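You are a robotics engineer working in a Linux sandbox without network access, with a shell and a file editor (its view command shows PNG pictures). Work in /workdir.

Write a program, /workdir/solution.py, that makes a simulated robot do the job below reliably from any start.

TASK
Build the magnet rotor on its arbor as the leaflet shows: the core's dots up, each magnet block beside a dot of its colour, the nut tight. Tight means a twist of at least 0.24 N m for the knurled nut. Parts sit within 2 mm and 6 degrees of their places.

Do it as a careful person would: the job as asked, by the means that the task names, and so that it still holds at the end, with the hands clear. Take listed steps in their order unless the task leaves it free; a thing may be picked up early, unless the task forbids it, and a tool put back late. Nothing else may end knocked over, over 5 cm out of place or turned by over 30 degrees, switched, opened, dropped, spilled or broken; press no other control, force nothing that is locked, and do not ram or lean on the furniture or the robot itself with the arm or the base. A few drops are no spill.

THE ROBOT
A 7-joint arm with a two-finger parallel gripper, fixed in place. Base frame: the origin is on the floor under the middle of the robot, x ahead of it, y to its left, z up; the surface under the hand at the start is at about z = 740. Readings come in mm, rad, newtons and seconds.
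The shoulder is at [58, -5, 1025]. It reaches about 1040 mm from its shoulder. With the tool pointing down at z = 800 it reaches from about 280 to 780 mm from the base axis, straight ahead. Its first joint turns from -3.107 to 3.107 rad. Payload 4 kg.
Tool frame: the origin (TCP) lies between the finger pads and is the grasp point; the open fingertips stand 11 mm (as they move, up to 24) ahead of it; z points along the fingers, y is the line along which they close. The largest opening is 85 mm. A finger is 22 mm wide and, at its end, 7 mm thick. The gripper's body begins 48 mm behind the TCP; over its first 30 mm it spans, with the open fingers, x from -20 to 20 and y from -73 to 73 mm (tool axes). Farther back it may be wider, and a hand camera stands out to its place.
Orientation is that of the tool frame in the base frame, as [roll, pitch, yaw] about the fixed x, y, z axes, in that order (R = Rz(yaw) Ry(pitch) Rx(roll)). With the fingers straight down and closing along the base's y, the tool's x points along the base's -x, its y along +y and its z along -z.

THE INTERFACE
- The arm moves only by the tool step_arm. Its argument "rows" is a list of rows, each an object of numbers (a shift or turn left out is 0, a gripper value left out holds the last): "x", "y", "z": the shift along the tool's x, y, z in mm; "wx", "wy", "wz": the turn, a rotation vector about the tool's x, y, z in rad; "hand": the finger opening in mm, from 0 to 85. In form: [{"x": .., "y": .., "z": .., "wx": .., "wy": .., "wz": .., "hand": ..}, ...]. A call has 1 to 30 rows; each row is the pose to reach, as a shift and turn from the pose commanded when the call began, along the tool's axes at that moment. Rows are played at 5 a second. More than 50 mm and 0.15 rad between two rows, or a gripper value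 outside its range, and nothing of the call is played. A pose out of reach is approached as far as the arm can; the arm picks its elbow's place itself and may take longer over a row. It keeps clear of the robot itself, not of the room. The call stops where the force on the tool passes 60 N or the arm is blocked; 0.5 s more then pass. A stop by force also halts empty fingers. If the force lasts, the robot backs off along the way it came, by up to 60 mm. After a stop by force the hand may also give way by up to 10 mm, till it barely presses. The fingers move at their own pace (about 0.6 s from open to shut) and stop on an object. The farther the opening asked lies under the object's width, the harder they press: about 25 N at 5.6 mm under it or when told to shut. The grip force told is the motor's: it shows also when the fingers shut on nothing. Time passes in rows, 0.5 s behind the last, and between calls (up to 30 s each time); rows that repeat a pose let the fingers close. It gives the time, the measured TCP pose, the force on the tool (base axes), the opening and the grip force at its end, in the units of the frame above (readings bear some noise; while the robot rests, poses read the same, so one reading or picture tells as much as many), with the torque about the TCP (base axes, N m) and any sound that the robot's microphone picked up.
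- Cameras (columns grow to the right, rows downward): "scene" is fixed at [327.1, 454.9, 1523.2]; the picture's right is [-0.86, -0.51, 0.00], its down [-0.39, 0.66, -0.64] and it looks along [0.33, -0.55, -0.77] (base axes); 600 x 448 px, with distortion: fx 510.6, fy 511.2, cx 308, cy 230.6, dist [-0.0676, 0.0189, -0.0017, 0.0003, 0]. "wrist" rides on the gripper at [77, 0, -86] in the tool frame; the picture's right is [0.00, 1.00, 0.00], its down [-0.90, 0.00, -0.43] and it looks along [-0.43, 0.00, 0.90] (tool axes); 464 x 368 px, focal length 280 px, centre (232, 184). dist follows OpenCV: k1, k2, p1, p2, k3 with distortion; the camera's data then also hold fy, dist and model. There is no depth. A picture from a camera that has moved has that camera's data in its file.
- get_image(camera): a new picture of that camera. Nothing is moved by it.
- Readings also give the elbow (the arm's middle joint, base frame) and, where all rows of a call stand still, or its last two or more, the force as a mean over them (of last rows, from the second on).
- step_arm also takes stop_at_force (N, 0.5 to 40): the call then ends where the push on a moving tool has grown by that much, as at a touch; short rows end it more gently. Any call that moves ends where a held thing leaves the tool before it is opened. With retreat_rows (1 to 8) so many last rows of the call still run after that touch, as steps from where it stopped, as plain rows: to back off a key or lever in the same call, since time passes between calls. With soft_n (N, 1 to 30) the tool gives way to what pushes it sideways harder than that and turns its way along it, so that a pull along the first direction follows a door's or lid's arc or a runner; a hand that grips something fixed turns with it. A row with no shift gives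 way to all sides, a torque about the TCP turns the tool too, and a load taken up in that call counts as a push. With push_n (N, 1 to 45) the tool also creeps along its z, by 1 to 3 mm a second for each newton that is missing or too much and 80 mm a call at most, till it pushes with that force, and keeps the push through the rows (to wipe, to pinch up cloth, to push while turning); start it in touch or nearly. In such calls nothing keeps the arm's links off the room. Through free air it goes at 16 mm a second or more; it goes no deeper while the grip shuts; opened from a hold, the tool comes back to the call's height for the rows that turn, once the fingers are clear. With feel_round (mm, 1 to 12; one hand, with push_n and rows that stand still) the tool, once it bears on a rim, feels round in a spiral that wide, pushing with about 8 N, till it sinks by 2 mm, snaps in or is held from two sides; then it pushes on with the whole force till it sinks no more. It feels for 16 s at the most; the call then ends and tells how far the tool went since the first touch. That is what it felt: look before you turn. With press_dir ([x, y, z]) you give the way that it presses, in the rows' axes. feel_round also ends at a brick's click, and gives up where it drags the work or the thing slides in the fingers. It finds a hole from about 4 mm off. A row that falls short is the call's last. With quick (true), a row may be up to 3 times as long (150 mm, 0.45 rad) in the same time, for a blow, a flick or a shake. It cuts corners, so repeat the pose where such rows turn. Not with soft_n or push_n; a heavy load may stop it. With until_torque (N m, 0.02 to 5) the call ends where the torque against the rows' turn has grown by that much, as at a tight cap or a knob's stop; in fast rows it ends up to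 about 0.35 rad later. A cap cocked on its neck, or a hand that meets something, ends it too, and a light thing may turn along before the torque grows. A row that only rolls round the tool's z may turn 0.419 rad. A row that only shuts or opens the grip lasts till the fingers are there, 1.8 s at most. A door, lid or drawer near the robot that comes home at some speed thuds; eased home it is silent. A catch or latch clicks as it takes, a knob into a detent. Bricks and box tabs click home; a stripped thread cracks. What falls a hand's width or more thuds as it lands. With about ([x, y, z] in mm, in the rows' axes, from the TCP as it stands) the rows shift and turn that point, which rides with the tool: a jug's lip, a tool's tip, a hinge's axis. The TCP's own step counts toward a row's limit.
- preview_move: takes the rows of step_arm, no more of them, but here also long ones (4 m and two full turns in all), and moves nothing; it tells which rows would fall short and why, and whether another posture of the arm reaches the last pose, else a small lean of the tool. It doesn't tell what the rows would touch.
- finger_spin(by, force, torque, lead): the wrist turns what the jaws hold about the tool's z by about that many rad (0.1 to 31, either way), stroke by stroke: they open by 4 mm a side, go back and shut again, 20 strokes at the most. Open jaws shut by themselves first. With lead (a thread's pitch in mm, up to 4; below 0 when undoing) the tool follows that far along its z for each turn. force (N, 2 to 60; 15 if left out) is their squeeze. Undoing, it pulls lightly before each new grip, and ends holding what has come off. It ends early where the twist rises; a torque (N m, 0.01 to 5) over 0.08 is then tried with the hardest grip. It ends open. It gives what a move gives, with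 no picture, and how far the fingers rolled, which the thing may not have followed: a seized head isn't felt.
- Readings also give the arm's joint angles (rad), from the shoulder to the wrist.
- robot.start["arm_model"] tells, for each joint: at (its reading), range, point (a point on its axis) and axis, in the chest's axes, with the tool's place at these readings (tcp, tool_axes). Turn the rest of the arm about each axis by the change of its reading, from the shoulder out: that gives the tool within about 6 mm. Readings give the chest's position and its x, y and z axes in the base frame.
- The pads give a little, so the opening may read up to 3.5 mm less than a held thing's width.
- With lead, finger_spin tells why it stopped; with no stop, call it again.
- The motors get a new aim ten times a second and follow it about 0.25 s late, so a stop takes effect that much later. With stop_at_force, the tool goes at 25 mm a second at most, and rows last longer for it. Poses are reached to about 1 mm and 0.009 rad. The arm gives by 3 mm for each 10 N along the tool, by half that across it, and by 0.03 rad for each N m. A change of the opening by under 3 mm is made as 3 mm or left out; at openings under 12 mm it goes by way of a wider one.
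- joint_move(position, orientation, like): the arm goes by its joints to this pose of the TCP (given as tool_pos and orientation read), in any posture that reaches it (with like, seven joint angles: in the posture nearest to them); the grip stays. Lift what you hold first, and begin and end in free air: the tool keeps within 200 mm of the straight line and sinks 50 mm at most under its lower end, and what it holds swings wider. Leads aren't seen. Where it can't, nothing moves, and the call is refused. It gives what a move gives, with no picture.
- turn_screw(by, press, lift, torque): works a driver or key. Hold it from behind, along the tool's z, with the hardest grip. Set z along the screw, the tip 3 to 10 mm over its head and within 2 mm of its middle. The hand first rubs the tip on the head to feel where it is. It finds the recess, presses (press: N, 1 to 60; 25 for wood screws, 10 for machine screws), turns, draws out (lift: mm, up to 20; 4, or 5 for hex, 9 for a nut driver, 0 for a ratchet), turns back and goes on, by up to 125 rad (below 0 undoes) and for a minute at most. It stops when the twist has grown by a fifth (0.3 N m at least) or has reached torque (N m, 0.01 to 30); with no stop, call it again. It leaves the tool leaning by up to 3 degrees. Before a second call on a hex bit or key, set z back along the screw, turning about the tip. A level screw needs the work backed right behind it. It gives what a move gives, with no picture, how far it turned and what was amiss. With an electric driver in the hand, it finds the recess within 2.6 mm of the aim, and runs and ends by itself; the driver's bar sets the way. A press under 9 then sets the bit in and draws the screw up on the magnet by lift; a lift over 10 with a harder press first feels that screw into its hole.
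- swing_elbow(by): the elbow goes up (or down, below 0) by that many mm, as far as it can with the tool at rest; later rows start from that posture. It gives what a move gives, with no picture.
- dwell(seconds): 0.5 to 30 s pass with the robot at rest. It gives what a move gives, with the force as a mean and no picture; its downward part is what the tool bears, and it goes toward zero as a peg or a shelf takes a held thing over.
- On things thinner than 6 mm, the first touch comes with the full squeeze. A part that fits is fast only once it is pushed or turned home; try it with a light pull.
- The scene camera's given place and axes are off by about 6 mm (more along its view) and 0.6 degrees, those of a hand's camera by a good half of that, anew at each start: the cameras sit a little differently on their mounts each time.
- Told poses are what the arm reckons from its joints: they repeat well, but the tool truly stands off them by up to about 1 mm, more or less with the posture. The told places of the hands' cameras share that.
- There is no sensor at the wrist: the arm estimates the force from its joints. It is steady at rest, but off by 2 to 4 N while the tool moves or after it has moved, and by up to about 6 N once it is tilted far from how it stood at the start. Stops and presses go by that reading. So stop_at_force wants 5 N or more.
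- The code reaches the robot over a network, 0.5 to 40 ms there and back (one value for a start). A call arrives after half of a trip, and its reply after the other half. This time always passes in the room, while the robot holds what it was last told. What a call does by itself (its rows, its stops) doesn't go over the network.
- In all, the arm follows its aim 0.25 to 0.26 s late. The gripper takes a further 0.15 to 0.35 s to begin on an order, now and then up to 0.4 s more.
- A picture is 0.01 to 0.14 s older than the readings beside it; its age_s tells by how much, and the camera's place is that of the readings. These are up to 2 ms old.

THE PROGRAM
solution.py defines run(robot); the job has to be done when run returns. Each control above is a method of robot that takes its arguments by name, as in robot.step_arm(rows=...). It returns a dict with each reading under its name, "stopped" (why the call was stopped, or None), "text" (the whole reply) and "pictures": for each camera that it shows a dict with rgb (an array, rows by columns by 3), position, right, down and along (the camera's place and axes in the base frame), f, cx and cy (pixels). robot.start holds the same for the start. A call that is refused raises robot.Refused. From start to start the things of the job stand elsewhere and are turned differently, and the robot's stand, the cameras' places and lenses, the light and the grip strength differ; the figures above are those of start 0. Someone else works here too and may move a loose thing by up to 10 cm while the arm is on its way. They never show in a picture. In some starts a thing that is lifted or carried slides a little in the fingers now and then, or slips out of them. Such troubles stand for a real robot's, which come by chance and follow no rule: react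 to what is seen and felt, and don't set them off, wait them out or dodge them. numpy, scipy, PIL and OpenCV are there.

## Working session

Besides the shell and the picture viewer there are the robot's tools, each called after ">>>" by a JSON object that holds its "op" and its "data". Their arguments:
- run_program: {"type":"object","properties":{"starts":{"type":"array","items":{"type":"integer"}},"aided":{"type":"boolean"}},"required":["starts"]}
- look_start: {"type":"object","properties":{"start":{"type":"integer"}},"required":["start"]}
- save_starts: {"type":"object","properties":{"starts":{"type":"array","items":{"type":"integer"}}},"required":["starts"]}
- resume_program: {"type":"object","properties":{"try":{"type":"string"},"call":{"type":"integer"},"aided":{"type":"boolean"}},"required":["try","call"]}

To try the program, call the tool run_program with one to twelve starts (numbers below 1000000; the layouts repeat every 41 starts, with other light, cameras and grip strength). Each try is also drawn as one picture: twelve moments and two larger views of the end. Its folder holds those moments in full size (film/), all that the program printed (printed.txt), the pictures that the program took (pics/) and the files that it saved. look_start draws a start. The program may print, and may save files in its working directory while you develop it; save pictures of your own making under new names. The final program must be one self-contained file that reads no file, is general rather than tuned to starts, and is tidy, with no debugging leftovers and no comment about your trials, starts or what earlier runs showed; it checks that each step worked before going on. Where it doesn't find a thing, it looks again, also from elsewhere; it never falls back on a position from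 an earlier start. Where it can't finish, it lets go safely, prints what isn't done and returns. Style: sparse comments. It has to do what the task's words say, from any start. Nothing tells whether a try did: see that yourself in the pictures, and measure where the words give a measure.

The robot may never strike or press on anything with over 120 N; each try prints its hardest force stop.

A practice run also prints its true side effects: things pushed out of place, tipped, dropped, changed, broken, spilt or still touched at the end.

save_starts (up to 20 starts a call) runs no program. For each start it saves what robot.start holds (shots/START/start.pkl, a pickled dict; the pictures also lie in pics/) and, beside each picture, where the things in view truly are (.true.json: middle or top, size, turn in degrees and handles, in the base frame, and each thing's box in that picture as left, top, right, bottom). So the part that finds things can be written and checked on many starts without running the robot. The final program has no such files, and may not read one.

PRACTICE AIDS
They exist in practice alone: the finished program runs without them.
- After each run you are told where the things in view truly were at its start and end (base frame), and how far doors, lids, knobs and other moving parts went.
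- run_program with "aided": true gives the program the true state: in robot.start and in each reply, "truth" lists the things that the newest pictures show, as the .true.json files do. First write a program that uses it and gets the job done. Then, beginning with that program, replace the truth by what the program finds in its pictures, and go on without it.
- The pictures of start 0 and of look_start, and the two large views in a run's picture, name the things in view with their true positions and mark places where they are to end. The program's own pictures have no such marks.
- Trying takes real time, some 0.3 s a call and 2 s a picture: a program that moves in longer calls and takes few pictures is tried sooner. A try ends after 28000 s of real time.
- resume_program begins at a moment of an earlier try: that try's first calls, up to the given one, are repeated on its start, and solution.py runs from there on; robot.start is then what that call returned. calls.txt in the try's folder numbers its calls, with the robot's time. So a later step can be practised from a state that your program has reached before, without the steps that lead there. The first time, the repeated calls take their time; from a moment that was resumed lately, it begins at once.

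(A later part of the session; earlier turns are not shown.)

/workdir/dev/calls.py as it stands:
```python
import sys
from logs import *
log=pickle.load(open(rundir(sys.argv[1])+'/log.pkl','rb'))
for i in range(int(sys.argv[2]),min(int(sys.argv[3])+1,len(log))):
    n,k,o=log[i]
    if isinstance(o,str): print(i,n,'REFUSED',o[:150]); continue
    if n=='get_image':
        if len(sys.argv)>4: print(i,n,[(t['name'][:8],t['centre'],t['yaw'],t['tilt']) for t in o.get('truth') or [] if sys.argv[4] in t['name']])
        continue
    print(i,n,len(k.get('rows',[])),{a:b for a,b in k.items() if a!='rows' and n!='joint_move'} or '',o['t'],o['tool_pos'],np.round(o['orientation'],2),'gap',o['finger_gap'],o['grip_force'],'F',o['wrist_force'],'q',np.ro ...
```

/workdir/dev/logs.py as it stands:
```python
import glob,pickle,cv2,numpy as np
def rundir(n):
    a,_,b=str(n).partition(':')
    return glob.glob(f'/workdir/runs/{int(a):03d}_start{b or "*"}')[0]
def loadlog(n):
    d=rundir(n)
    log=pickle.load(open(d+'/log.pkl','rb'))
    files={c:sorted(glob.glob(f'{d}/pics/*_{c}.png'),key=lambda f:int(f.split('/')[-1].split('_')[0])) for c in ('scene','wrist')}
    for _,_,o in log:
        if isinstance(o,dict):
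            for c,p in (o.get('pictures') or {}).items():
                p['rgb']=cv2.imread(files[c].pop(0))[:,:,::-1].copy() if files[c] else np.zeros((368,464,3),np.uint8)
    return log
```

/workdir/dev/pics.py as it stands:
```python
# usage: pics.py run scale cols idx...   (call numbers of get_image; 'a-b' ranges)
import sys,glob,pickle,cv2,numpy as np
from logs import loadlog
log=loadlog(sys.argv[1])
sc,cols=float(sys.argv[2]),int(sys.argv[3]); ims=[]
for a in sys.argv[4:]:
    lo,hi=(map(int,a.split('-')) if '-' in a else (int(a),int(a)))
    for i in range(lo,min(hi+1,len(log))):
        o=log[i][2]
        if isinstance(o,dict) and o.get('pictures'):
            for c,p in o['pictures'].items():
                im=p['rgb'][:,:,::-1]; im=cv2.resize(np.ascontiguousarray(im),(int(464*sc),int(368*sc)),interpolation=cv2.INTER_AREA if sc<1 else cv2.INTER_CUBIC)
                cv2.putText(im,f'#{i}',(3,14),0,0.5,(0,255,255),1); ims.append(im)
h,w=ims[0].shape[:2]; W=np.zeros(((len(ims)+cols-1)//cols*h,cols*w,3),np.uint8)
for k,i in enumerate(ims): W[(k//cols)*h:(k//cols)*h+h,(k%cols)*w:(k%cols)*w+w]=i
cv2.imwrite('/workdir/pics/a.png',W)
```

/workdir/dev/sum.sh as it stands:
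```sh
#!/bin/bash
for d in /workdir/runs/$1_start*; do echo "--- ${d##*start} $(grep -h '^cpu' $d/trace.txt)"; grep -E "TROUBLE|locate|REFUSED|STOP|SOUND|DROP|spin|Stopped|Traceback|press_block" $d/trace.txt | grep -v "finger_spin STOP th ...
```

>>> {"op": "run_program", "data": {"starts": [24,26,27,28,29,30,31,32,37,38], "aided": true}}

```text
start 24: the program ran to its end; ended at 830 s after 414 calls; force stops 0; side effects: none; picture: runs/018_start24/film.png
truly, at the start (base frame, mm): rotor core middle [823.0, -104.0, 755.0], turned -178.0 degrees; end ring middle [585.0, -85.0, 744.0], turned -114.0 degrees; end ring middle [759.0, -190.0, 744.0], turned -150.0 degrees; magnet block middle [655.0, 268.0, 759.0], turned 0.0 degrees; magnet block middle [705.0, 268.0, 759.0], turned 0.0 degrees; magnet block middle [655.0, 223.0, 759.0], turned 0.0 degrees; magnet block middle [705.0, 223.0, 759.0], turned 0.0 degrees; magnet block middle [655.0, 178.0, 759.0], turned 0.0 degrees; magnet block middle [705.0, 178.0, 759.0], turned 0.0 degrees; magnet block middle [655.0, 133.0, 759.0], turned 0.0 degrees; magnet block middle [705.0, 133.0, 759.0], turned 0.0 degrees; knurled nut middle [729.0, -316.0, 746.0], turned -81.0 degrees
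truly, at the end (base frame, mm): rotor core middle [690.0, 0.0, 803.0], turned 180.0 degrees; end ring middle [690.0, 0.0, 784.0], turned 180.0 degrees; end ring middle [690.0, 0.0, 822.0], turned 180.0 degrees; knurled nut middle [690.0, 0.0, 832.0], turned 37.0 degrees; leaflet middle [997.0, 53.0, 873.0], turned -88.0 degrees
DROP core #50 <[663.  -95.6 787.3] y171.5 t0.2>
DROP red #98 <[677.5  38.6 861.3] y-162.7 t0.1>
DROP red #134 <[659.1 -65.1 810.5] y11.3 t0.0>
DROP blue #204 <[698.4  88.2 787.4] y172.1 t0.1>
DROP nut #365 <[ 699.3 -133.3  765. ] y18.9 t0.2>
DROP nut #379 <[697.1 -88.1 773.4] y14.9 t0.1>
The rotor is built and its nut is tight.
cpu 37 calls 415 pics 113

start 26: the program ran to its end; ended at 472 s after 329 calls; force stops 0; side effects: wr nut on the floor; picture: runs/018_start26/film.png
truly, at the start (base frame, mm): rotor core middle [765.0, -30.0, 755.0], turned 122.0 degrees; end ring middle [595.0, -42.0, 744.0], turned 169.0 degrees; end ring middle [512.0, 78.0, 744.0], turned 141.0 degrees; magnet block middle [605.0, 367.0, 759.0], turned 0.0 degrees; magnet block middle [655.0, 367.0, 759.0], turned 0.0 degrees; magnet block middle [605.0, 322.0, 759.0], turned 0.0 degrees; magnet block middle [655.0, 322.0, 759.0], turned 0.0 degrees; magnet block middle [605.0, 277.0, 759.0], turned 0.0 degrees; magnet block middle [655.0, 277.0, 759.0], turned 0.0 degrees; magnet block middle [605.0, 232.0, 759.0], turned 0.0 degrees; magnet block middle [655.0, 232.0, 759.0], turned 0.0 degrees; knurled nut middle [728.0, -167.0, 746.0], turned 149.0 degrees
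truly, at the end (base frame, mm): rotor core middle [640.0, 100.0, 803.0], turned 180.0 degrees; end ring middle [640.0, 100.0, 822.0], turned 180.0 degrees; end ring middle [640.0, 100.0, 784.0], turned 180.0 degrees; knurled nut middle [1020.0, -1734.0, 6.0], turned -126.0 degrees; leaflet middle [951.0, 88.0, 873.0], turned -86.0 degrees
DROP red #114 <[632.2 141.  849.7] y121.7 t0.2>
DROP nut #245 <[655.2  53.1 856.3] y24.6 t0.1>
Stopped: no nut was found. Not done: nut.
cpu 53 calls 330 pics 114

start 27: the program ran to its end; ended at 759 s after 356 calls; force stops 0; side effects: none; picture: runs/018_start27/film.png
truly, at the start (base frame, mm): rotor core middle [676.0, -144.0, 755.0], turned -163.0 degrees; end ring middle [529.0, 101.0, 744.0], turned 18.0 degrees; end ring middle [743.0, -276.0, 744.0], turned -29.0 degrees; magnet block middle [655.0, 267.0, 759.0], turned 0.0 degrees; magnet block middle [705.0, 267.0, 759.0], turned 0.0 degrees; magnet block middle [655.0, 222.0, 759.0], turned 0.0 degrees; magnet block middle [705.0, 222.0, 759.0], turned 0.0 degrees; magnet block middle [655.0, 177.0, 759.0], turned 0.0 degrees; magnet block middle [705.0, 177.0, 759.0], turned 0.0 degrees; magnet block middle [655.0, 132.0, 759.0], turned 0.0 degrees; magnet block middle [705.0, 132.0, 759.0], turned 0.0 degrees; knurled nut middle [805.0, -127.0, 746.0], turned 169.0 degrees
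truly, at the end (base frame, mm): rotor core middle [690.0, 0.0, 803.0], turned -180.0 degrees; end ring middle [690.0, 0.0, 784.0], turned 178.0 degrees; end ring middle [690.0, 0.0, 822.0], turned -178.0 degrees; knurled nut middle [690.0, 0.0, 832.0], turned 161.0 degrees; leaflet middle [926.0, 137.0, 873.0], turned -79.0 degrees
DROP red #69 <[677.7  39.9 858.6] y16.9 t0.1>
DROP red #94 <[614.2 198.8 764.8] y-144.6 t89.6>
DROP red #143 <[678.4  68.2 820.4] y-47.9 t0.3>
DROP red #179 <[575.8  25.9 801.2] y103.9 t73.0>
The rotor is built and its nut is tight.
cpu 28 calls 357 pics 97

start 28: the program ran to its end; ended at 869 s after 402 calls; force stops 0; side effects: none; picture: runs/018_start28/film.png
truly, at the start (base frame, mm): rotor core middle [746.0, -45.0, 755.0], turned 75.0 degrees; end ring middle [496.0, 90.0, 744.0], turned 65.0 degrees; end ring middle [559.0, -171.0, 744.0], turned 172.0 degrees; magnet block middle [605.0, 317.0, 759.0], turned 0.0 degrees; magnet block middle [655.0, 317.0, 759.0], turned 0.0 degrees; magnet block middle [605.0, 272.0, 759.0], turned 0.0 degrees; magnet block middle [655.0, 272.0, 759.0], turned 0.0 degrees; magnet block middle [605.0, 227.0, 759.0], turned 0.0 degrees; magnet block middle [655.0, 227.0, 759.0], turned 0.0 degrees; magnet block middle [605.0, 182.0, 759.0], turned 0.0 degrees; magnet block middle [655.0, 182.0, 759.0], turned 0.0 degrees; knurled nut middle [795.0, -196.0, 746.0], turned -179.0 degrees
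truly, at the end (base frame, mm): rotor core middle [640.0, 50.0, 803.0], turned 180.0 degrees; end ring middle [640.0, 50.0, 784.0], turned -180.0 degrees; end ring middle [640.0, 50.0, 822.0], turned 180.0 degrees; knurled nut middle [640.0, 50.0, 832.0], turned 172.0 degrees; leaflet middle [931.0, 109.0, 873.0], turned -83.0 degrees
DROP red #54 <[629.2  72.1 870.6] y18.7 t0.1>
DROP red #80 <[641.6 -26.9 803. ] y137.9 t90.0>
DROP red #115 <[640.9   8.5 857. ] y16.8 t0.2>
DROP red #152 <[638.2 -47.9 774.8] y54.3 t0.0>
DROP red #178 <[665.8 -56.9 767.2] y-135.9 t89.4>
DROP red #200 <[663.7 -71.2 767.2] y-155.1 t89.4>
The rotor is built and its nut is tight.
cpu 48 calls 403 pics 112

start 29: the program ran to its end; ended at 1000 s after 499 calls; force stops 0; side effects: none; picture: runs/018_start29/film.png
truly, at the start (base frame, mm): rotor core middle [819.0, -11.0, 755.0], turned 8.0 degrees; end ring middle [747.0, -193.0, 744.0], turned 21.0 degrees; end ring middle [835.0, 137.0, 744.0], turned 60.0 degrees; magnet block middle [655.0, 367.0, 759.0], turned 0.0 degrees; magnet block middle [705.0, 367.0, 759.0], turned 0.0 degrees; magnet block middle [655.0, 322.0, 759.0], turned 0.0 degrees; magnet block middle [705.0, 322.0, 759.0], turned 0.0 degrees; magnet block middle [655.0, 277.0, 759.0], turned 0.0 degrees; magnet block middle [705.0, 277.0, 759.0], turned 0.0 degrees; magnet block middle [655.0, 232.0, 759.0], turned 0.0 degrees; magnet block middle [705.0, 232.0, 759.0], turned 0.0 degrees; knurled nut middle [632.0, -138.0, 746.0], turned 92.0 degrees
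truly, at the end (base frame, mm): rotor core middle [690.0, 100.0, 803.0], turned -180.0 degrees; end ring middle [690.0, 100.0, 822.0], turned 180.0 degrees; end ring middle [690.0, 100.0, 784.0], turned -178.0 degrees; knurled nut middle [690.0, 100.0, 832.0], turned 116.0 degrees; leaflet middle [1003.0, 111.0, 873.0], turned -86.0 degrees
DROP ring #35 <[701.7  17.8 782.5] y97.8 t0.4>
DROP ring #74 <[706.9 -15.6 782.2] y177.2 t0.3>
DROP red #154 <[677.4 138.7 861.5] y17.6 t0.1>
DROP blue #269 <[693.8 162.4 825.2] y-11.9 t0.2>
DROP blue #294 <[721.7 147.9 779.2] y-20.5 t89.7>
DROP blue #345 <[728.8  27.2 794.7] y24.8 t0.1>
The rotor is built and its nut is tight.
cpu 61 calls 500 pics 136

start 30: the program ran to its end; ended at 1062 s after 528 calls; force stops 0; side effects: none; picture: runs/018_start30/film.png
truly, at the start (base frame, mm): rotor core middle [640.0, -104.0, 755.0], turned -56.0 degrees; end ring middle [578.0, 85.0, 744.0], turned -18.0 degrees; end ring middle [813.0, -90.0, 744.0], turned 26.0 degrees; magnet block middle [655.0, 267.0, 759.0], turned 0.0 degrees; magnet block middle [705.0, 267.0, 759.0], turned 0.0 degrees; magnet block middle [655.0, 222.0, 759.0], turned 0.0 degrees; magnet block middle [705.0, 222.0, 759.0], turned 0.0 degrees; magnet block middle [655.0, 177.0, 759.0], turned 0.0 degrees; magnet block middle [705.0, 177.0, 759.0], turned 0.0 degrees; magnet block middle [655.0, 132.0, 759.0], turned 0.0 degrees; magnet block middle [705.0, 132.0, 759.0], turned 0.0 degrees; knurled nut middle [716.0, -166.0, 746.0], turned -84.0 degrees
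truly, at the end (base frame, mm): rotor core middle [690.0, 0.0, 803.0], turned 180.0 degrees; end ring middle [690.0, 0.0, 784.0], turned -179.0 degrees; end ring middle [690.0, 0.0, 822.0], turned 179.0 degrees; knurled nut middle [690.0, 0.0, 832.0], turned 100.0 degrees; leaflet middle [996.0, -7.0, 873.0], turned -87.0 degrees
DROP blue #201 <[ 621.  -121.9  775. ] y111.2 t0.2>
DROP blue #238 <[697.7 165.1 780.7] y-155.0 t0.0>
DROP blue #287 <[581.3   2.7 784.3] y84.5 t57.4>
DROP blue #320 <[576.3 -70.3 775.7] y79.4 t40.7>
DROP ring #390 <[ 766.2 -100.6  764. ] y17.2 t0.4>
DROP ring #404 <[707.5 -41.  860.6] y116.0 t0.2>
The rotor is built and its nut is tight.
cpu 107 calls 529 pics 163

start 31: the program ran to its end; ended at 1159 s after 601 calls; force stops 0; side effects: none; picture: runs/018_start31/film.png
truly, at the start (base frame, mm): rotor core middle [782.0, -45.0, 755.0], turned -29.0 degrees; end ring middle [569.0, 17.0, 744.0], turned -157.0 degrees; end ring middle [789.0, 80.0, 744.0], turned 30.0 degrees; magnet block middle [655.0, 367.0, 759.0], turned 0.0 degrees; magnet block middle [705.0, 367.0, 759.0], turned 0.0 degrees; magnet block middle [655.0, 322.0, 759.0], turned 0.0 degrees; magnet block middle [705.0, 322.0, 759.0], turned 0.0 degrees; magnet block middle [655.0, 277.0, 759.0], turned 0.0 degrees; magnet block middle [705.0, 277.0, 759.0], turned 0.0 degrees; magnet block middle [655.0, 232.0, 759.0], turned 0.0 degrees; magnet block middle [705.0, 232.0, 759.0], turned 0.0 degrees; knurled nut middle [694.0, -166.0, 746.0], turned 111.0 degrees
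truly, at the end (base frame, mm): rotor core middle [690.0, 100.0, 803.0], turned 179.0 degrees; end ring middle [690.0, 100.0, 822.0], turned 178.0 degrees; end ring middle [690.0, 100.0, 784.0], turned 178.0 degrees; knurled nut middle [690.0, 100.0, 832.0], turned 128.0 degrees; leaflet middle [954.0, 127.0, 873.0], turned -89.0 degrees
DROP ring #35 <[670.1 -33.6 781.7] y4.1 t0.2>
DROP red #90 <[672.2 150.8 844.5] y13.7 t0.2>
DROP red #141 <[662.3 230.8 781.3] y5.9 t0.2>
DROP red #256 <[680.5 172.4 798.4] y129.7 t0.1>
DROP red #405 <[672.1 -46.2 769.7] y36.0 t79.5>
DROP red #427 <[660.2 -51.7 774.5] y92.6 t43.7>
The rotor is built and its nut is tight.
cpu 75 calls 602 pics 180

start 32: the program ran to its end; ended at 972 s after 534 calls; force stops 0; side effects: none; picture: runs/018_start32/film.png
truly, at the start (base frame, mm): rotor core middle [670.0, -107.0, 755.0], turned -24.0 degrees; end ring middle [453.0, -30.0, 744.0], turned -84.0 degrees; end ring middle [538.0, -8.0, 744.0], turned -133.0 degrees; magnet block middle [655.0, 317.0, 759.0], turned 0.0 degrees; magnet block middle [705.0, 317.0, 759.0], turned 0.0 degrees; magnet block middle [655.0, 272.0, 759.0], turned 0.0 degrees; magnet block middle [705.0, 272.0, 759.0], turned 0.0 degrees; magnet block middle [655.0, 227.0, 759.0], turned 0.0 degrees; magnet block middle [705.0, 227.0, 759.0], turned 0.0 degrees; magnet block middle [655.0, 182.0, 759.0], turned 0.0 degrees; magnet block middle [705.0, 182.0, 759.0], turned 0.0 degrees; knurled nut middle [777.0, -107.0, 746.0], turned 20.0 degrees
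truly, at the end (base frame, mm): rotor core middle [690.0, 50.0, 803.0], turned -180.0 degrees; end ring middle [690.0, 50.0, 822.0], turned 180.0 degrees; end ring middle [690.0, 50.0, 784.0], turned -179.0 degrees; knurled nut middle [690.0, 50.0, 832.0], turned 39.0 degrees; leaflet middle [946.0, 152.0, 873.0], turned -95.0 degrees
DROP red #54 <[655.1 182.6 781.9] y0.0 t0.1>
DROP blue #136 <[695.7 123.1 805.2] y-9.9 t0.1>
DROP blue #161 <[592.  142.9 776.8] y-92.4 t41.1>
DROP blue #184 <[619.8 -25.9 776.4] y92.1 t28.0>
DROP blue #206 <[650.5 -76.  763.3] y-9.3 t90.0>
DROP blue #240 <[677.4  24.4 871.1] y144.3 t0.1>
The rotor is built and its nut is tight.
cpu 58 calls 535 pics 164

start 37: the program ran to its end; ended at 1043 s after 492 calls; force stops 0; side effects: none; picture: runs/018_start37/film.png
truly, at the start (base frame, mm): rotor core middle [593.0, 373.0, 755.0], turned 159.0 degrees; end ring middle [541.0, 58.0, 744.0], turned 175.0 degrees; end ring middle [751.0, 275.0, 744.0], turned -60.0 degrees; magnet block middle [695.0, -117.0, 759.0], turned -180.0 degrees; magnet block middle [645.0, -117.0, 759.0], turned -180.0 degrees; magnet block middle [695.0, -72.0, 759.0], turned -180.0 degrees; magnet block middle [645.0, -72.0, 759.0], turned -180.0 degrees; magnet block middle [695.0, -27.0, 759.0], turned -180.0 degrees; magnet block middle [645.0, -27.0, 759.0], turned -180.0 degrees; magnet block middle [695.0, 18.0, 759.0], turned -180.0 degrees; magnet block middle [645.0, 18.0, 759.0], turned -180.0 degrees; knurled nut middle [509.0, 457.0, 746.0], turned -57.0 degrees; leaflet middle [385.0, 68.0, 873.0], turned 89.0 degrees
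truly, at the end (base frame, mm): rotor core middle [660.0, 150.0, 803.0], turned -1.0 degrees; end ring middle [660.0, 150.0, 784.0], turned -2.0 degrees; end ring middle [660.0, 150.0, 822.0], turned 0.0 degrees; knurled nut middle [660.0, 150.0, 832.0], turned -96.0 degrees; leaflet middle [385.0, 68.0, 873.0], turned 89.0 degrees
DROP red #69 <[683.6  19.6 787.3] y6.2 t0.3>
DROP red #140 <[694.7 -72.7 780.6] y0.5 t0.0>
DROP red #161 <[676.7  38.9 783.8] y148.9 t0.4>
DROP red #243 <[644.6 218.1 811.4] y-174.7 t0.2>
DROP red #281 <[630.8 300.1 799.1] y-52.3 t45.3>
DROP red #313 <[602.1 309.9 776.4] y-42.3 t4.4>
The rotor is built and its nut is tight.
cpu 64 calls 493 pics 141

start 38: the program ran to its end; ended at 882 s after 428 calls; force stops 0; side effects: none; picture: runs/018_start38/film.png
truly, at the start (base frame, mm): rotor core middle [554.0, 462.0, 755.0], turned -146.0 degrees; end ring middle [567.0, 130.0, 744.0], turned 29.0 degrees; end ring middle [813.0, 299.0, 744.0], turned 32.0 degrees; magnet block middle [695.0, -17.0, 759.0], turned -180.0 degrees; magnet block middle [645.0, -17.0, 759.0], turned -180.0 degrees; magnet block middle [695.0, 28.0, 759.0], turned -180.0 degrees; magnet block middle [645.0, 28.0, 759.0], turned -180.0 degrees; magnet block middle [695.0, 73.0, 759.0], turned -180.0 degrees; magnet block middle [645.0, 73.0, 759.0], turned -180.0 degrees; magnet block middle [695.0, 118.0, 759.0], turned -180.0 degrees; magnet block middle [645.0, 118.0, 759.0], turned -180.0 degrees; knurled nut middle [637.0, 394.0, 746.0], turned 67.0 degrees; leaflet middle [362.0, 160.0, 873.0], turned 85.0 degrees
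truly, at the end (base frame, mm): rotor core middle [660.0, 250.0, 803.0], turned 1.0 degrees; end ring middle [660.0, 250.0, 784.0], turned 0.0 degrees; end ring middle [660.0, 250.0, 822.0], turned 1.0 degrees; knurled nut middle [660.0, 250.0, 832.0], turned 24.0 degrees; leaflet middle [362.0, 160.0, 873.0], turned 85.0 degrees
DROP red #85 <[676.  142.5 786.4] y-33.4 t0.7>
DROP blue #194 <[652.5 209.8 860.8] y-17.7 t0.3>
DROP blue #241 <[556.1 395.8 774.9] y-153.0 t1.5>
DROP blue #290 <[653.5 165.2 786.7] y47.3 t1.6>
DROP blue #316 <[651.8 152.2 778.4] y55.9 t89.9>
DROP blue #339 <[603.7 189.6 775.4] y-52.7 t86.4>
The rotor is built and its nut is tight.
cpu 49 calls 429 pics 117
```

```bash
cd /workdir/dev; ./sum.sh 018 | grep -v "^DROP"
```

```text
--- 24 cpu 37 calls 415 pics 113
 #114 170s locate -> <[644.6 89.2 747.2] y24.7 t87.8>
 #150 225s locate -> <[665.5 -51.9 764.6] y8.4 t0.3>
 #221 323s locate -> <[678.3 77.2 742.3] y-77.0 t89.6>
 #237 349s locate -> <[692.4 71.6 742.3] y15.0 t89.5>
 #406 786s spin 25 0.29 -> True
 #410 826s spin 2 0.29 -> True
--- 26 cpu 53 calls 330 pics 114
 #23 SLIP [613.1, 95.0, 877.6] 16.8
 #130 190s locate -> <[637.9 121.1 832.5] y-62.5 t0.2>
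 #214 SLIP [613.4, 14.9, 842.6] 32.8
 #246 SOUND {'heard': 'thud'}
 #261 365s locate -> None
 #272 387s locate -> None
!! #300 433s choose nut TROUBLE no nut was found
!! #329 472s choose nut TROUBLE no nut was found
Stopped: no nut was found. Not done: nut.
--- 27 cpu 28 calls 357 pics 97
 #85 134s locate -> <[616.1 194.7 744.2] y147.7 t88.6>
 #107 163s locate -> <[615.8 203.5 744.1] y-37.0 t89.1>
 #159 245s locate -> <[695.9 79.8 748.7] y126.3 t89.6>
 #192 294s locate -> <[613.5 23.3 744.1] y100.3 t88.9>
 #348 716s spin 25 0.29 -> True
 #352 754s spin 2 0.29 -> True
--- 28 cpu 48 calls 403 pics 112
 #70 113s locate -> <[644.3 25.9 820.8] y141.7 t89.2>
 #93 152s locate -> <[642.1 -44.9 747.2] y145.6 t88.5>
 #131 217s locate -> <[639. 6.1 753.1] y-96.4 t87.3>
 #169 278s locate -> <[666.7 -38.8 746.8] y-110.0 t89.6>
 #191 310s locate -> <[665.9 -60.6 746.9] y-142.3 t89.2>
 #213 346s locate -> <[663.4 -73.5 747.2] y-158.1 t88.4>
== #299 473s press_block 2.00
 #394 788s spin 25 0.29 -> True
 #398 865s spin 2 0.29 -> True
--- 29 cpu 61 calls 500 pics 136
 #52 88s locate -> <[700.5 20.7 750. ] y-2.4 t11.3>
 #85 SLIP [701.7, 9.6, 778.5] 0.0
!! #85 144s take TROUBLE the end ring left the fingers
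 #170 265s locate -> <[681.7 120. 832.6] y20.1 t0.3>
 #204 SLIP [668.2, 231.9, 812.1] 0.0
 #216 337s locate -> <[663.7 278.4 756.1] y13.1 t89.1>
 #285 447s locate -> <[692. 171.4 747.2] y-6.2 t89.8>
 #312 490s locate -> <[759.8 126.6 743.3] y100.6 t88.4>
 #362 569s locate -> <[730.8 15.4 747.4] y17.0 t88.9>
 #455 SLIP [725.7, -82.9, 782.8] 0.0
 #491 958s spin 25 0.29 -> True
 #495 996s spin 2 0.29 -> True
--- 30 cpu 107 calls 529 pics 163
 #35 SLIP [685.1, 2.4, 862.6] 0.0
 #126 felt round [709.6, -9.0, 842.1] 14.0
 #153 SLIP [692.7, 76.4, 824.9] 0.0
 #169 252s locate -> <[739.7 107.6 742.6] y-170.4 t89.9>
 #214 325s locate -> <[ 624.1 -115.3 754.8] y117.8 t0.5>
 #251 382s locate -> <[705.8 157.2 755.3] y167.5 t89.2>
 #267 409s locate -> <[729.5 178.3 745.9] y-167.5 t81.1>
 #300 462s locate -> <[603.7 -0.7 742.7] y23.8 t88.6>
 #333 510s locate -> <[581. -49.2 743.1] y58.0 t86.9>
 #340 SLIP [575.0, -62.5, 782.0] 0.0
!! #340 521s take TROUBLE the blue block left the fingers
 #352 536s locate -> <[579.3 -51.2 743. ] y54.1 t87.4>
 #426 654s locate -> <[ 722.6 -166.6 755.8] y1.7 t1.6>
 #453 697s locate -> None
 #461 715s locate -> None
 #471 736s locate -> None
 #482 757s locate -> None
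 #490 776s locate -> None
 #502 804s locate -> None
 #522 1044s spin 25 0.29 -> True
 #524 1057s spin 4 0.45 -> True
--- 31 cpu 75 calls 602 pics 180
 #106 170s locate -> <[666.2 153.8 753.4] y-127.4 t89.1>
 #153 240s locate -> <[662. 186.8 743.3] y-33.8 t88.9>
 #173 SLIP [663.2, -52.7, 791.4] 0.0
 #185 293s locate -> <[676.6 -39. 743.3] y85.6 t87.4>
 #235 SLIP [668.8, 256.7, 811.6] 0.0
 #247 385s locate -> <[660.8 331.3 767.2] y169.9 t0.4>
 #273 424s locate -> <[691.1 191.2 742.8] y-54.5 t89.2>
 #289 447s locate -> <[697.5 189.1 742.7] y-30.8 t89.3>
 #305 473s locate -> <[686.6 193.1 742.8] y-84.4 t89.3>
 #321 499s locate -> <[677. 193.7 742.8] y-0.1 t89.1>
 #337 525s locate -> <[677.7 193.8 742.7] y114.8 t89.4>
 #353 550s locate -> <[662. 194.7 742.6] y84.5 t89.9>
 #369 576s locate -> <[660.6 194.7 742.8] y109.1 t89.3>
 #385 602s locate -> <[663. 193.3 742.7] y-61.5 t89.5>
 #418 661s locate -> <[671.7 -46.4 742.7] y-67.3 t89.2>
 #440 692s locate -> <[675. -43.5 742.9] y0.4 t88.9>
 #448 SLIP [669.2, -76.9, 792.6] 0.0
 #460 724s locate -> <[667.7 -28.1 743. ] y-113.0 t88.1>
 #472 741s locate -> <[752.9 9.4 743. ] y90.0 t88.3>
 #497 felt round [682.2, 121.5, 842.2] 13.9
 #528 felt round [670.1, 108.6, 842.2] 13.9
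 #595 1112s spin 25 0.29 -> True
 #597 1154s spin 4 0.45 -> True
--- 32 cpu 58 calls 535 pics 164
 #67 110s locate -> <[659. 166.5 767.5] y1.8 t0.4>
 #152 226s locate -> <[686.9 128.9 743.1] y125.6 t89.1>
 #174 260s locate -> <[598.2 111.9 743.2] y-122.4 t89.0>
 #197 296s locate -> <[653. -30.5 743.2] y8.2 t88.7>
 #219 327s locate -> <[650.4 -84.9 742.9] y142.6 t89.7>
 #256 384s locate -> <[624.2 77.5 743.2] y173.0 t89.8>
 #272 406s locate -> <[625.4 61.9 743.2] y61.2 t88.5>
 #288 428s locate -> <[626.7 40.3 743.7] y18.0 t88.4>
 #304 452s locate -> <[626.8 40.2 743.5] y-10.0 t89.2>
 #320 472s locate -> <[627.1 28.9 744.1] y30.1 t87.0>
 #336 494s locate -> <[627.5 26.5 743.5] y-3.4 t89.6>
 #342 SLIP [616.6, 27.5, 768.0] 0.0
 #352 516s locate -> <[627.5 3.5 743.7] y34.7 t87.8>
 #368 540s locate -> <[627.6 22.2 744. ] y-17.3 t88.0>
 #384 564s locate -> <[627.5 14.7 743.6] y-169.4 t89.1>
 #401 588s locate -> <[627.6 3.2 743.8] y26.2 t88.0>
 #528 953s spin 25 0.29 -> True
 #530 967s spin 4 0.45 -> True
--- 37 cpu 64 calls 493 pics 141
 #81 135s locate -> <[673.6 85.8 748.9] y96.7 t64.3>
 #93 158s locate -> <[673.7 85.8 749.1] y101.1 t64.4>
 #103 179s locate -> <[650.9 66.1 743. ] y158.4 t89.5>
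 #152 258s locate -> <[692.1 -55. 767.8] y176.8 t0.2>
 #178 297s locate -> <[652. 77.5 742.6] y-41.9 t89.6>
 #205 345s locate -> <[640.5 289.8 742.6] y-105.2 t89.9>
 #220 372s locate -> <[640.4 289.8 742.7] y49.6 t89.7>
 #260 445s locate -> <[642.3 240.2 742.7] y87.0 t89.5>
 #293 500s locate -> <[637.9 266.9 742.8] y96.7 t88.9>
 #326 556s locate -> <[584.3 294.6 747.2] y135.4 t89.7>
 #484 992s spin 25 0.29 -> True
 #488 1038s spin 2 0.29 -> True
--- 38 cpu 49 calls 429 pics 117
 #72 felt round [675.8, 256.6, 843.7] 14.0
 #102 165s locate -> <[703.5 180.8 742.5] y-27.9 t88.6>
 #181 felt round [649.5, 227.5, 842.4] 14.0
 #210 332s locate -> <[599.8 186.7 746.6] y-92.4 t89.7>
 #254 407s locate -> <[557.3 417.3 742.6] y143.7 t88.3>
 #307 489s locate -> <[671.3 162.6 746.6] y49.6 t89.8>
 #329 524s locate -> <[616.2 171.2 742.8] y138.5 t87.5>
 #352 559s locate -> <[581.3 185.4 742.8] y-151.0 t89.5>
 #422 864s spin 25 0.29 -> True
 #424 878s spin 4 0.45 -> True
```

```bash
cd /workdir/dev; sed -n '/#273 /,/#321 /p' ../runs/018_start31/trace.txt | cut -c1-190; sed -n '/#385 /,/#400 /p' ../runs/018_start31/trace.txt | cut -c1-190; python3 calls.py 18:31 274 282 | cut -c1-170; echo;  sed -n '/#256 /,/#288 /p' ../runs/018_start32/trace.txt | cut -c1-190; python3 calls.py 18:32 257 265 | cut -c1-170; python3 pics.py 18:31 1 4 273 275 278 283 289 291 294 299; cp ../pics/a.png ../pics/b.png;  python3 pics.py 18:32 1 4 256 258 261 266 272 274 277 282
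```

```text
   #273 424s locate  -> <[691.1 191.2 742.8] y-54.5 t89.2>
   #273 424s choose red -> stage2 red<[691.1 191.2 742.8] y-54.5 t89.2> grasp<[688.2 185.9 765.7] y65.0 t0.8> w30.0 
   #275 429s confirm  -> <[691.  191.2 742.8] y-59.9 t89.2>
   #275 429s remeasure  -> <[691.  191.2 742.8] y-59.9 t89.2>
   #277 432s feel  -> 0.60
   #278 432s confirm  -> <[691.4 191.2 742.6] y-69.4 t89.2>
   #278 432s remeasure  -> <[691.4 191.2 742.6] y-69.4 t89.2>
== #280 435s lose red [691.4 191.2 742.6] False
   #281 437s take  -> False
   hint red [691. 191. 740.] fine
== #281 437s inspect red [691.4 191.2 740. ]
   #289 447s locate  -> <[697.5 189.1 742.7] y-30.8 t89.3>
   #289 447s choose red -> stage2 red<[697.5 189.1 742.7] y-30.8 t89.3> grasp<[695.  184.4 765.1] y65.4 t5.8> w30.0 
   #291 455s confirm  -> <[697.2 188.8 742.8] y-40.3 t89.3>
   #291 455s remeasure  -> <[697.2 188.8 742.8] y-40.3 t89.3>
   #293 458s feel  -> 0.11
   #294 458s confirm  -> <[697.6 188.9 742.8] y-59.3 t89.3>
   #294 458s remeasure  -> <[697.6 188.9 742.8] y-59.3 t89.3>
== #296 461s lose red [697.6 188.9 742.8] False
   #297 463s take  -> False
   hint red [698. 189. 740.] fine
== #297 463s inspect red [697.6 188.9 740. ]
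   #305 473s locate  -> <[686.6 193.1 742.8] y-84.4 t89.3>
   #305 473s choose red -> stage2 red<[686.6 193.1 742.8] y-84.4 t89.3> grasp<[682.8 185.  765.7] y67.2 t0.7> w30.0 
   #307 481s confirm  -> <[686.2 192.5 743. ] y-85.6 t89.3>
   #307 481s remeasure  -> <[686.2 192.5 743. ] y-85.6 t89.3>
   #309 484s feel  -> -0.38
   #310 484s confirm  -> <[686.4 192.9 742.7] y-86.2 t89.3>
   #310 484s remeasure  -> <[686.4 192.9 742.7] y-86.2 t89.3>
== #312 487s lose red [686.4 192.9 742.7] False
   #313 488s take  -> False
   hint red [686. 193. 740.] fine
== #313 488s inspect red [686.4 192.9 740. ]
   #321 499s locate  -> <[677.  193.7 742.8] y-0.1 t89.1>
   #385 602s locate  -> <[663.  193.3 742.7] y-61.5 t89.5>
   #385 602s choose red -> stage2 red<[663.  193.3 742.7] y-61.5 t89.5> grasp<[659.6 181.8 764. ] y74.8 t0.5> w30.0 
   #387 611s confirm  -> <[663.  192.7 742.8] y-65.7 t89.6>
   #387 611s remeasure  -> <[663.  192.7 742.8] y-65.7 t89.6>
   #389 613s feel  -> -0.58
   #390 613s confirm  -> <[662.9 192.9 742.5] y-71.9 t89.5>
   #390 613s remeasure  -> <[662.9 192.9 742.5] y-71.9 t89.5>
   #392 617s take  -> True
== #392 617s lay_down 
   #392 617s plan_rest  -> <[669.8 -39.8 742.5] y0.0 t90.0>
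   #394 625s feel  -> 24.18
   #396 628s choose red -> stage1 red<[669.8 -39.8 742.5] y0.0 t90.0> grasp<[669.8 -53.5 766.6] y-90.0 t34.4> w14.0 
   #398 633s confirm  -> <[670.3 -39.9 742.4] y-104.5 t89.9>
   #398 633s remeasure  -> <[670.3 -39.9 742.4] y-104.5 t89.9>
   #400 636s feel  -> -0.13
274 step_arm 9  429.3 [687.8, 186.4, 801.4] [3.13 0.   1.13] gap 41.6 0.0 F [1.0, 1.2, 0.8] q [ 0.1  1.1 -0.4  0.9  0.4  1.2  0.6] 
276 step_arm 2  430.3 [688.2, 185.6, 790.2] [ 3.13 -0.    1.14] gap 41.6 0.2 F [1.5, 1.9, 1.0] q [ 0.1  1.1 -0.4  0.9  0.4  1.2  0.6] 
277 step_arm 6 {'stop_at_force': 9} 432.0 [688.9, 186.3, 766.4] [ 3.13 -0.    1.14] gap 41.6 0.0 F [1.3, 1.9, 1.9] q [ 0.1  1.1 -0.4  0.9  0.4  1.1  0.6] 
279 step_arm 1  433.4 [688.7, 186.8, 768.7] [3.13 0.   1.15] gap 0.0 24.2 F [-0.3, 2.4, 6.1] q [ 0.1  1.1 -0.4  0.9  0.4  1.1  0.6] 
280 step_arm 1  435.1 [688.7, 186.6, 768.0] [3.13 0.   1.15] gap 42.2 0.1 F [0.0, 2.4, 0.7] q [ 0.1  1.1 -0.4  0.9  0.4  1.1  0.6] 
281 step_arm 5  436.6 [688.5, 186.2, 800.1] [3.13 0.   1.15] gap 42.2 0.0 F [-0.7, 1.0, 0.0] q [ 0.1  1.1 -0.4  0.9  0.4  1.2  0.6] 
282 step_arm 10  439.2 [692.3, 190.8, 850.6] [-3.14 -0.    2.05] gap 85.1 0.0 F [1.2, 2.1, 1.9] q [ 0.1  1.1 -0.6  0.8  0.5  1.4  1.5] 

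   #256 384s locate  -> <[624.2  77.5 743.2] y173.0 t89.8>
   #256 384s choose blue -> stage2 blue<[624.2  77.5 743.2] y173.0 t89.8> grasp<[615.8  77.9 766.7] y-3.3 t5.7> w30.0 
   #258 389s confirm  -> <[623.6  77.3 743.2] y172.4 t89.8>
   #258 389s remeasure  -> <[623.6  77.3 743.2] y172.4 t89.8>
   #260 392s feel  -> -0.38
   #261 392s confirm  -> <[623.4  77.3 742.9] y172.0 t89.8>
   #261 392s remeasure  -> <[623.4  77.3 742.9] y172.0 t89.8>
== #263 394s lose blue [623.4  77.3 742.9] False
   #264 396s take  -> False
   hint blue [623.  77. 740.] fine
== #264 396s inspect blue [623.4  77.3 740.2]
   #272 406s locate  -> <[625.4  61.9 743.2] y61.2 t88.5>
   #272 406s choose blue -> stage2 blue<[625.4  61.9 743.2] y61.2 t88.5> grasp<[614.   61.8 765.6] y-2.4 t5.9> w30.0 
   #274 412s confirm  -> <[625.2  61.9 743.3] y63.9 t88.5>
   #274 412s remeasure  -> <[625.2  61.9 743.3] y63.9 t88.5>
   #276 414s feel  -> -0.24
   #277 414s confirm  -> <[625.8  61.3 743.2] y63.0 t88.5>
   #277 414s remeasure  -> <[625.8  61.3 743.2] y63.0 t88.5>
== #279 417s lose blue [625.8  61.3 743.2] False
   #280 419s take  -> False
   hint blue [626.  61. 740.] fine
== #280 419s inspect blue [625.8  61.3 740.2]
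   #288 428s locate  -> <[626.7  40.3 743.7] y18.0 t88.4>
257 step_arm 11  388.8 [615.9, 77.3, 803.2] [-3.14 -0.1  -0.06] gap 42.3 0.1 F [-0.2, -0.8, -0.6] q [ 0.2  0.8  0.1  1.5 -0.1  0.7 -0.1] 
259 step_arm 2  389.8 [615.7, 77.5, 791.0] [-3.14 -0.1  -0.06] gap 42.3 0.0 F [-0.9, -1.8, -1.1] q [ 0.2  0.8  0.1  1.5 -0.1  0.7 -0.1] 
260 step_arm 6 {'stop_at_force': 9} 391.5 [615.2, 77.5, 766.3] [-3.14 -0.1  -0.06] gap 42.3 0.0 F [-0.8, -1.8, -1.8] q [ 0.2  0.8  0.1  1.5 -0.1  0.7 -0.1] 
262 step_arm 1  392.8 [615.9, 77.7, 768.6] [-3.14 -0.1  -0.06] gap 0.0 26.6 F [-1.0, -0.6, 2.2] q [ 0.2  0.8  0.1  1.5 -0.1  0.7 -0.1] 
263 step_arm 1  394.1 [615.6, 77.7, 767.0] [-3.14 -0.1  -0.06] gap 42.0 0.2 F [0.8, -1.3, 0.3] q [ 0.2  0.8  0.1  1.5 -0.1  0.7 -0.1] 
264 step_arm 5  395.6 [615.0, 76.9, 800.6] [-3.14 -0.1  -0.06] gap 42.0 0.1 F [-0.5, -1.3, -0.9] q [ 0.2  0.8  0.1  1.5 -0.1  0.7 -0.1] 
265 step_arm 13  398.8 [623.6, 77.3, 850.8] [ 3.14  0.   -1.36] gap 85.2 0.0 F [-0.5, -1.4, -1.3] q [ 0.4  0.8  0.5  1.3 -0.4  1.1 -1.2] 
```

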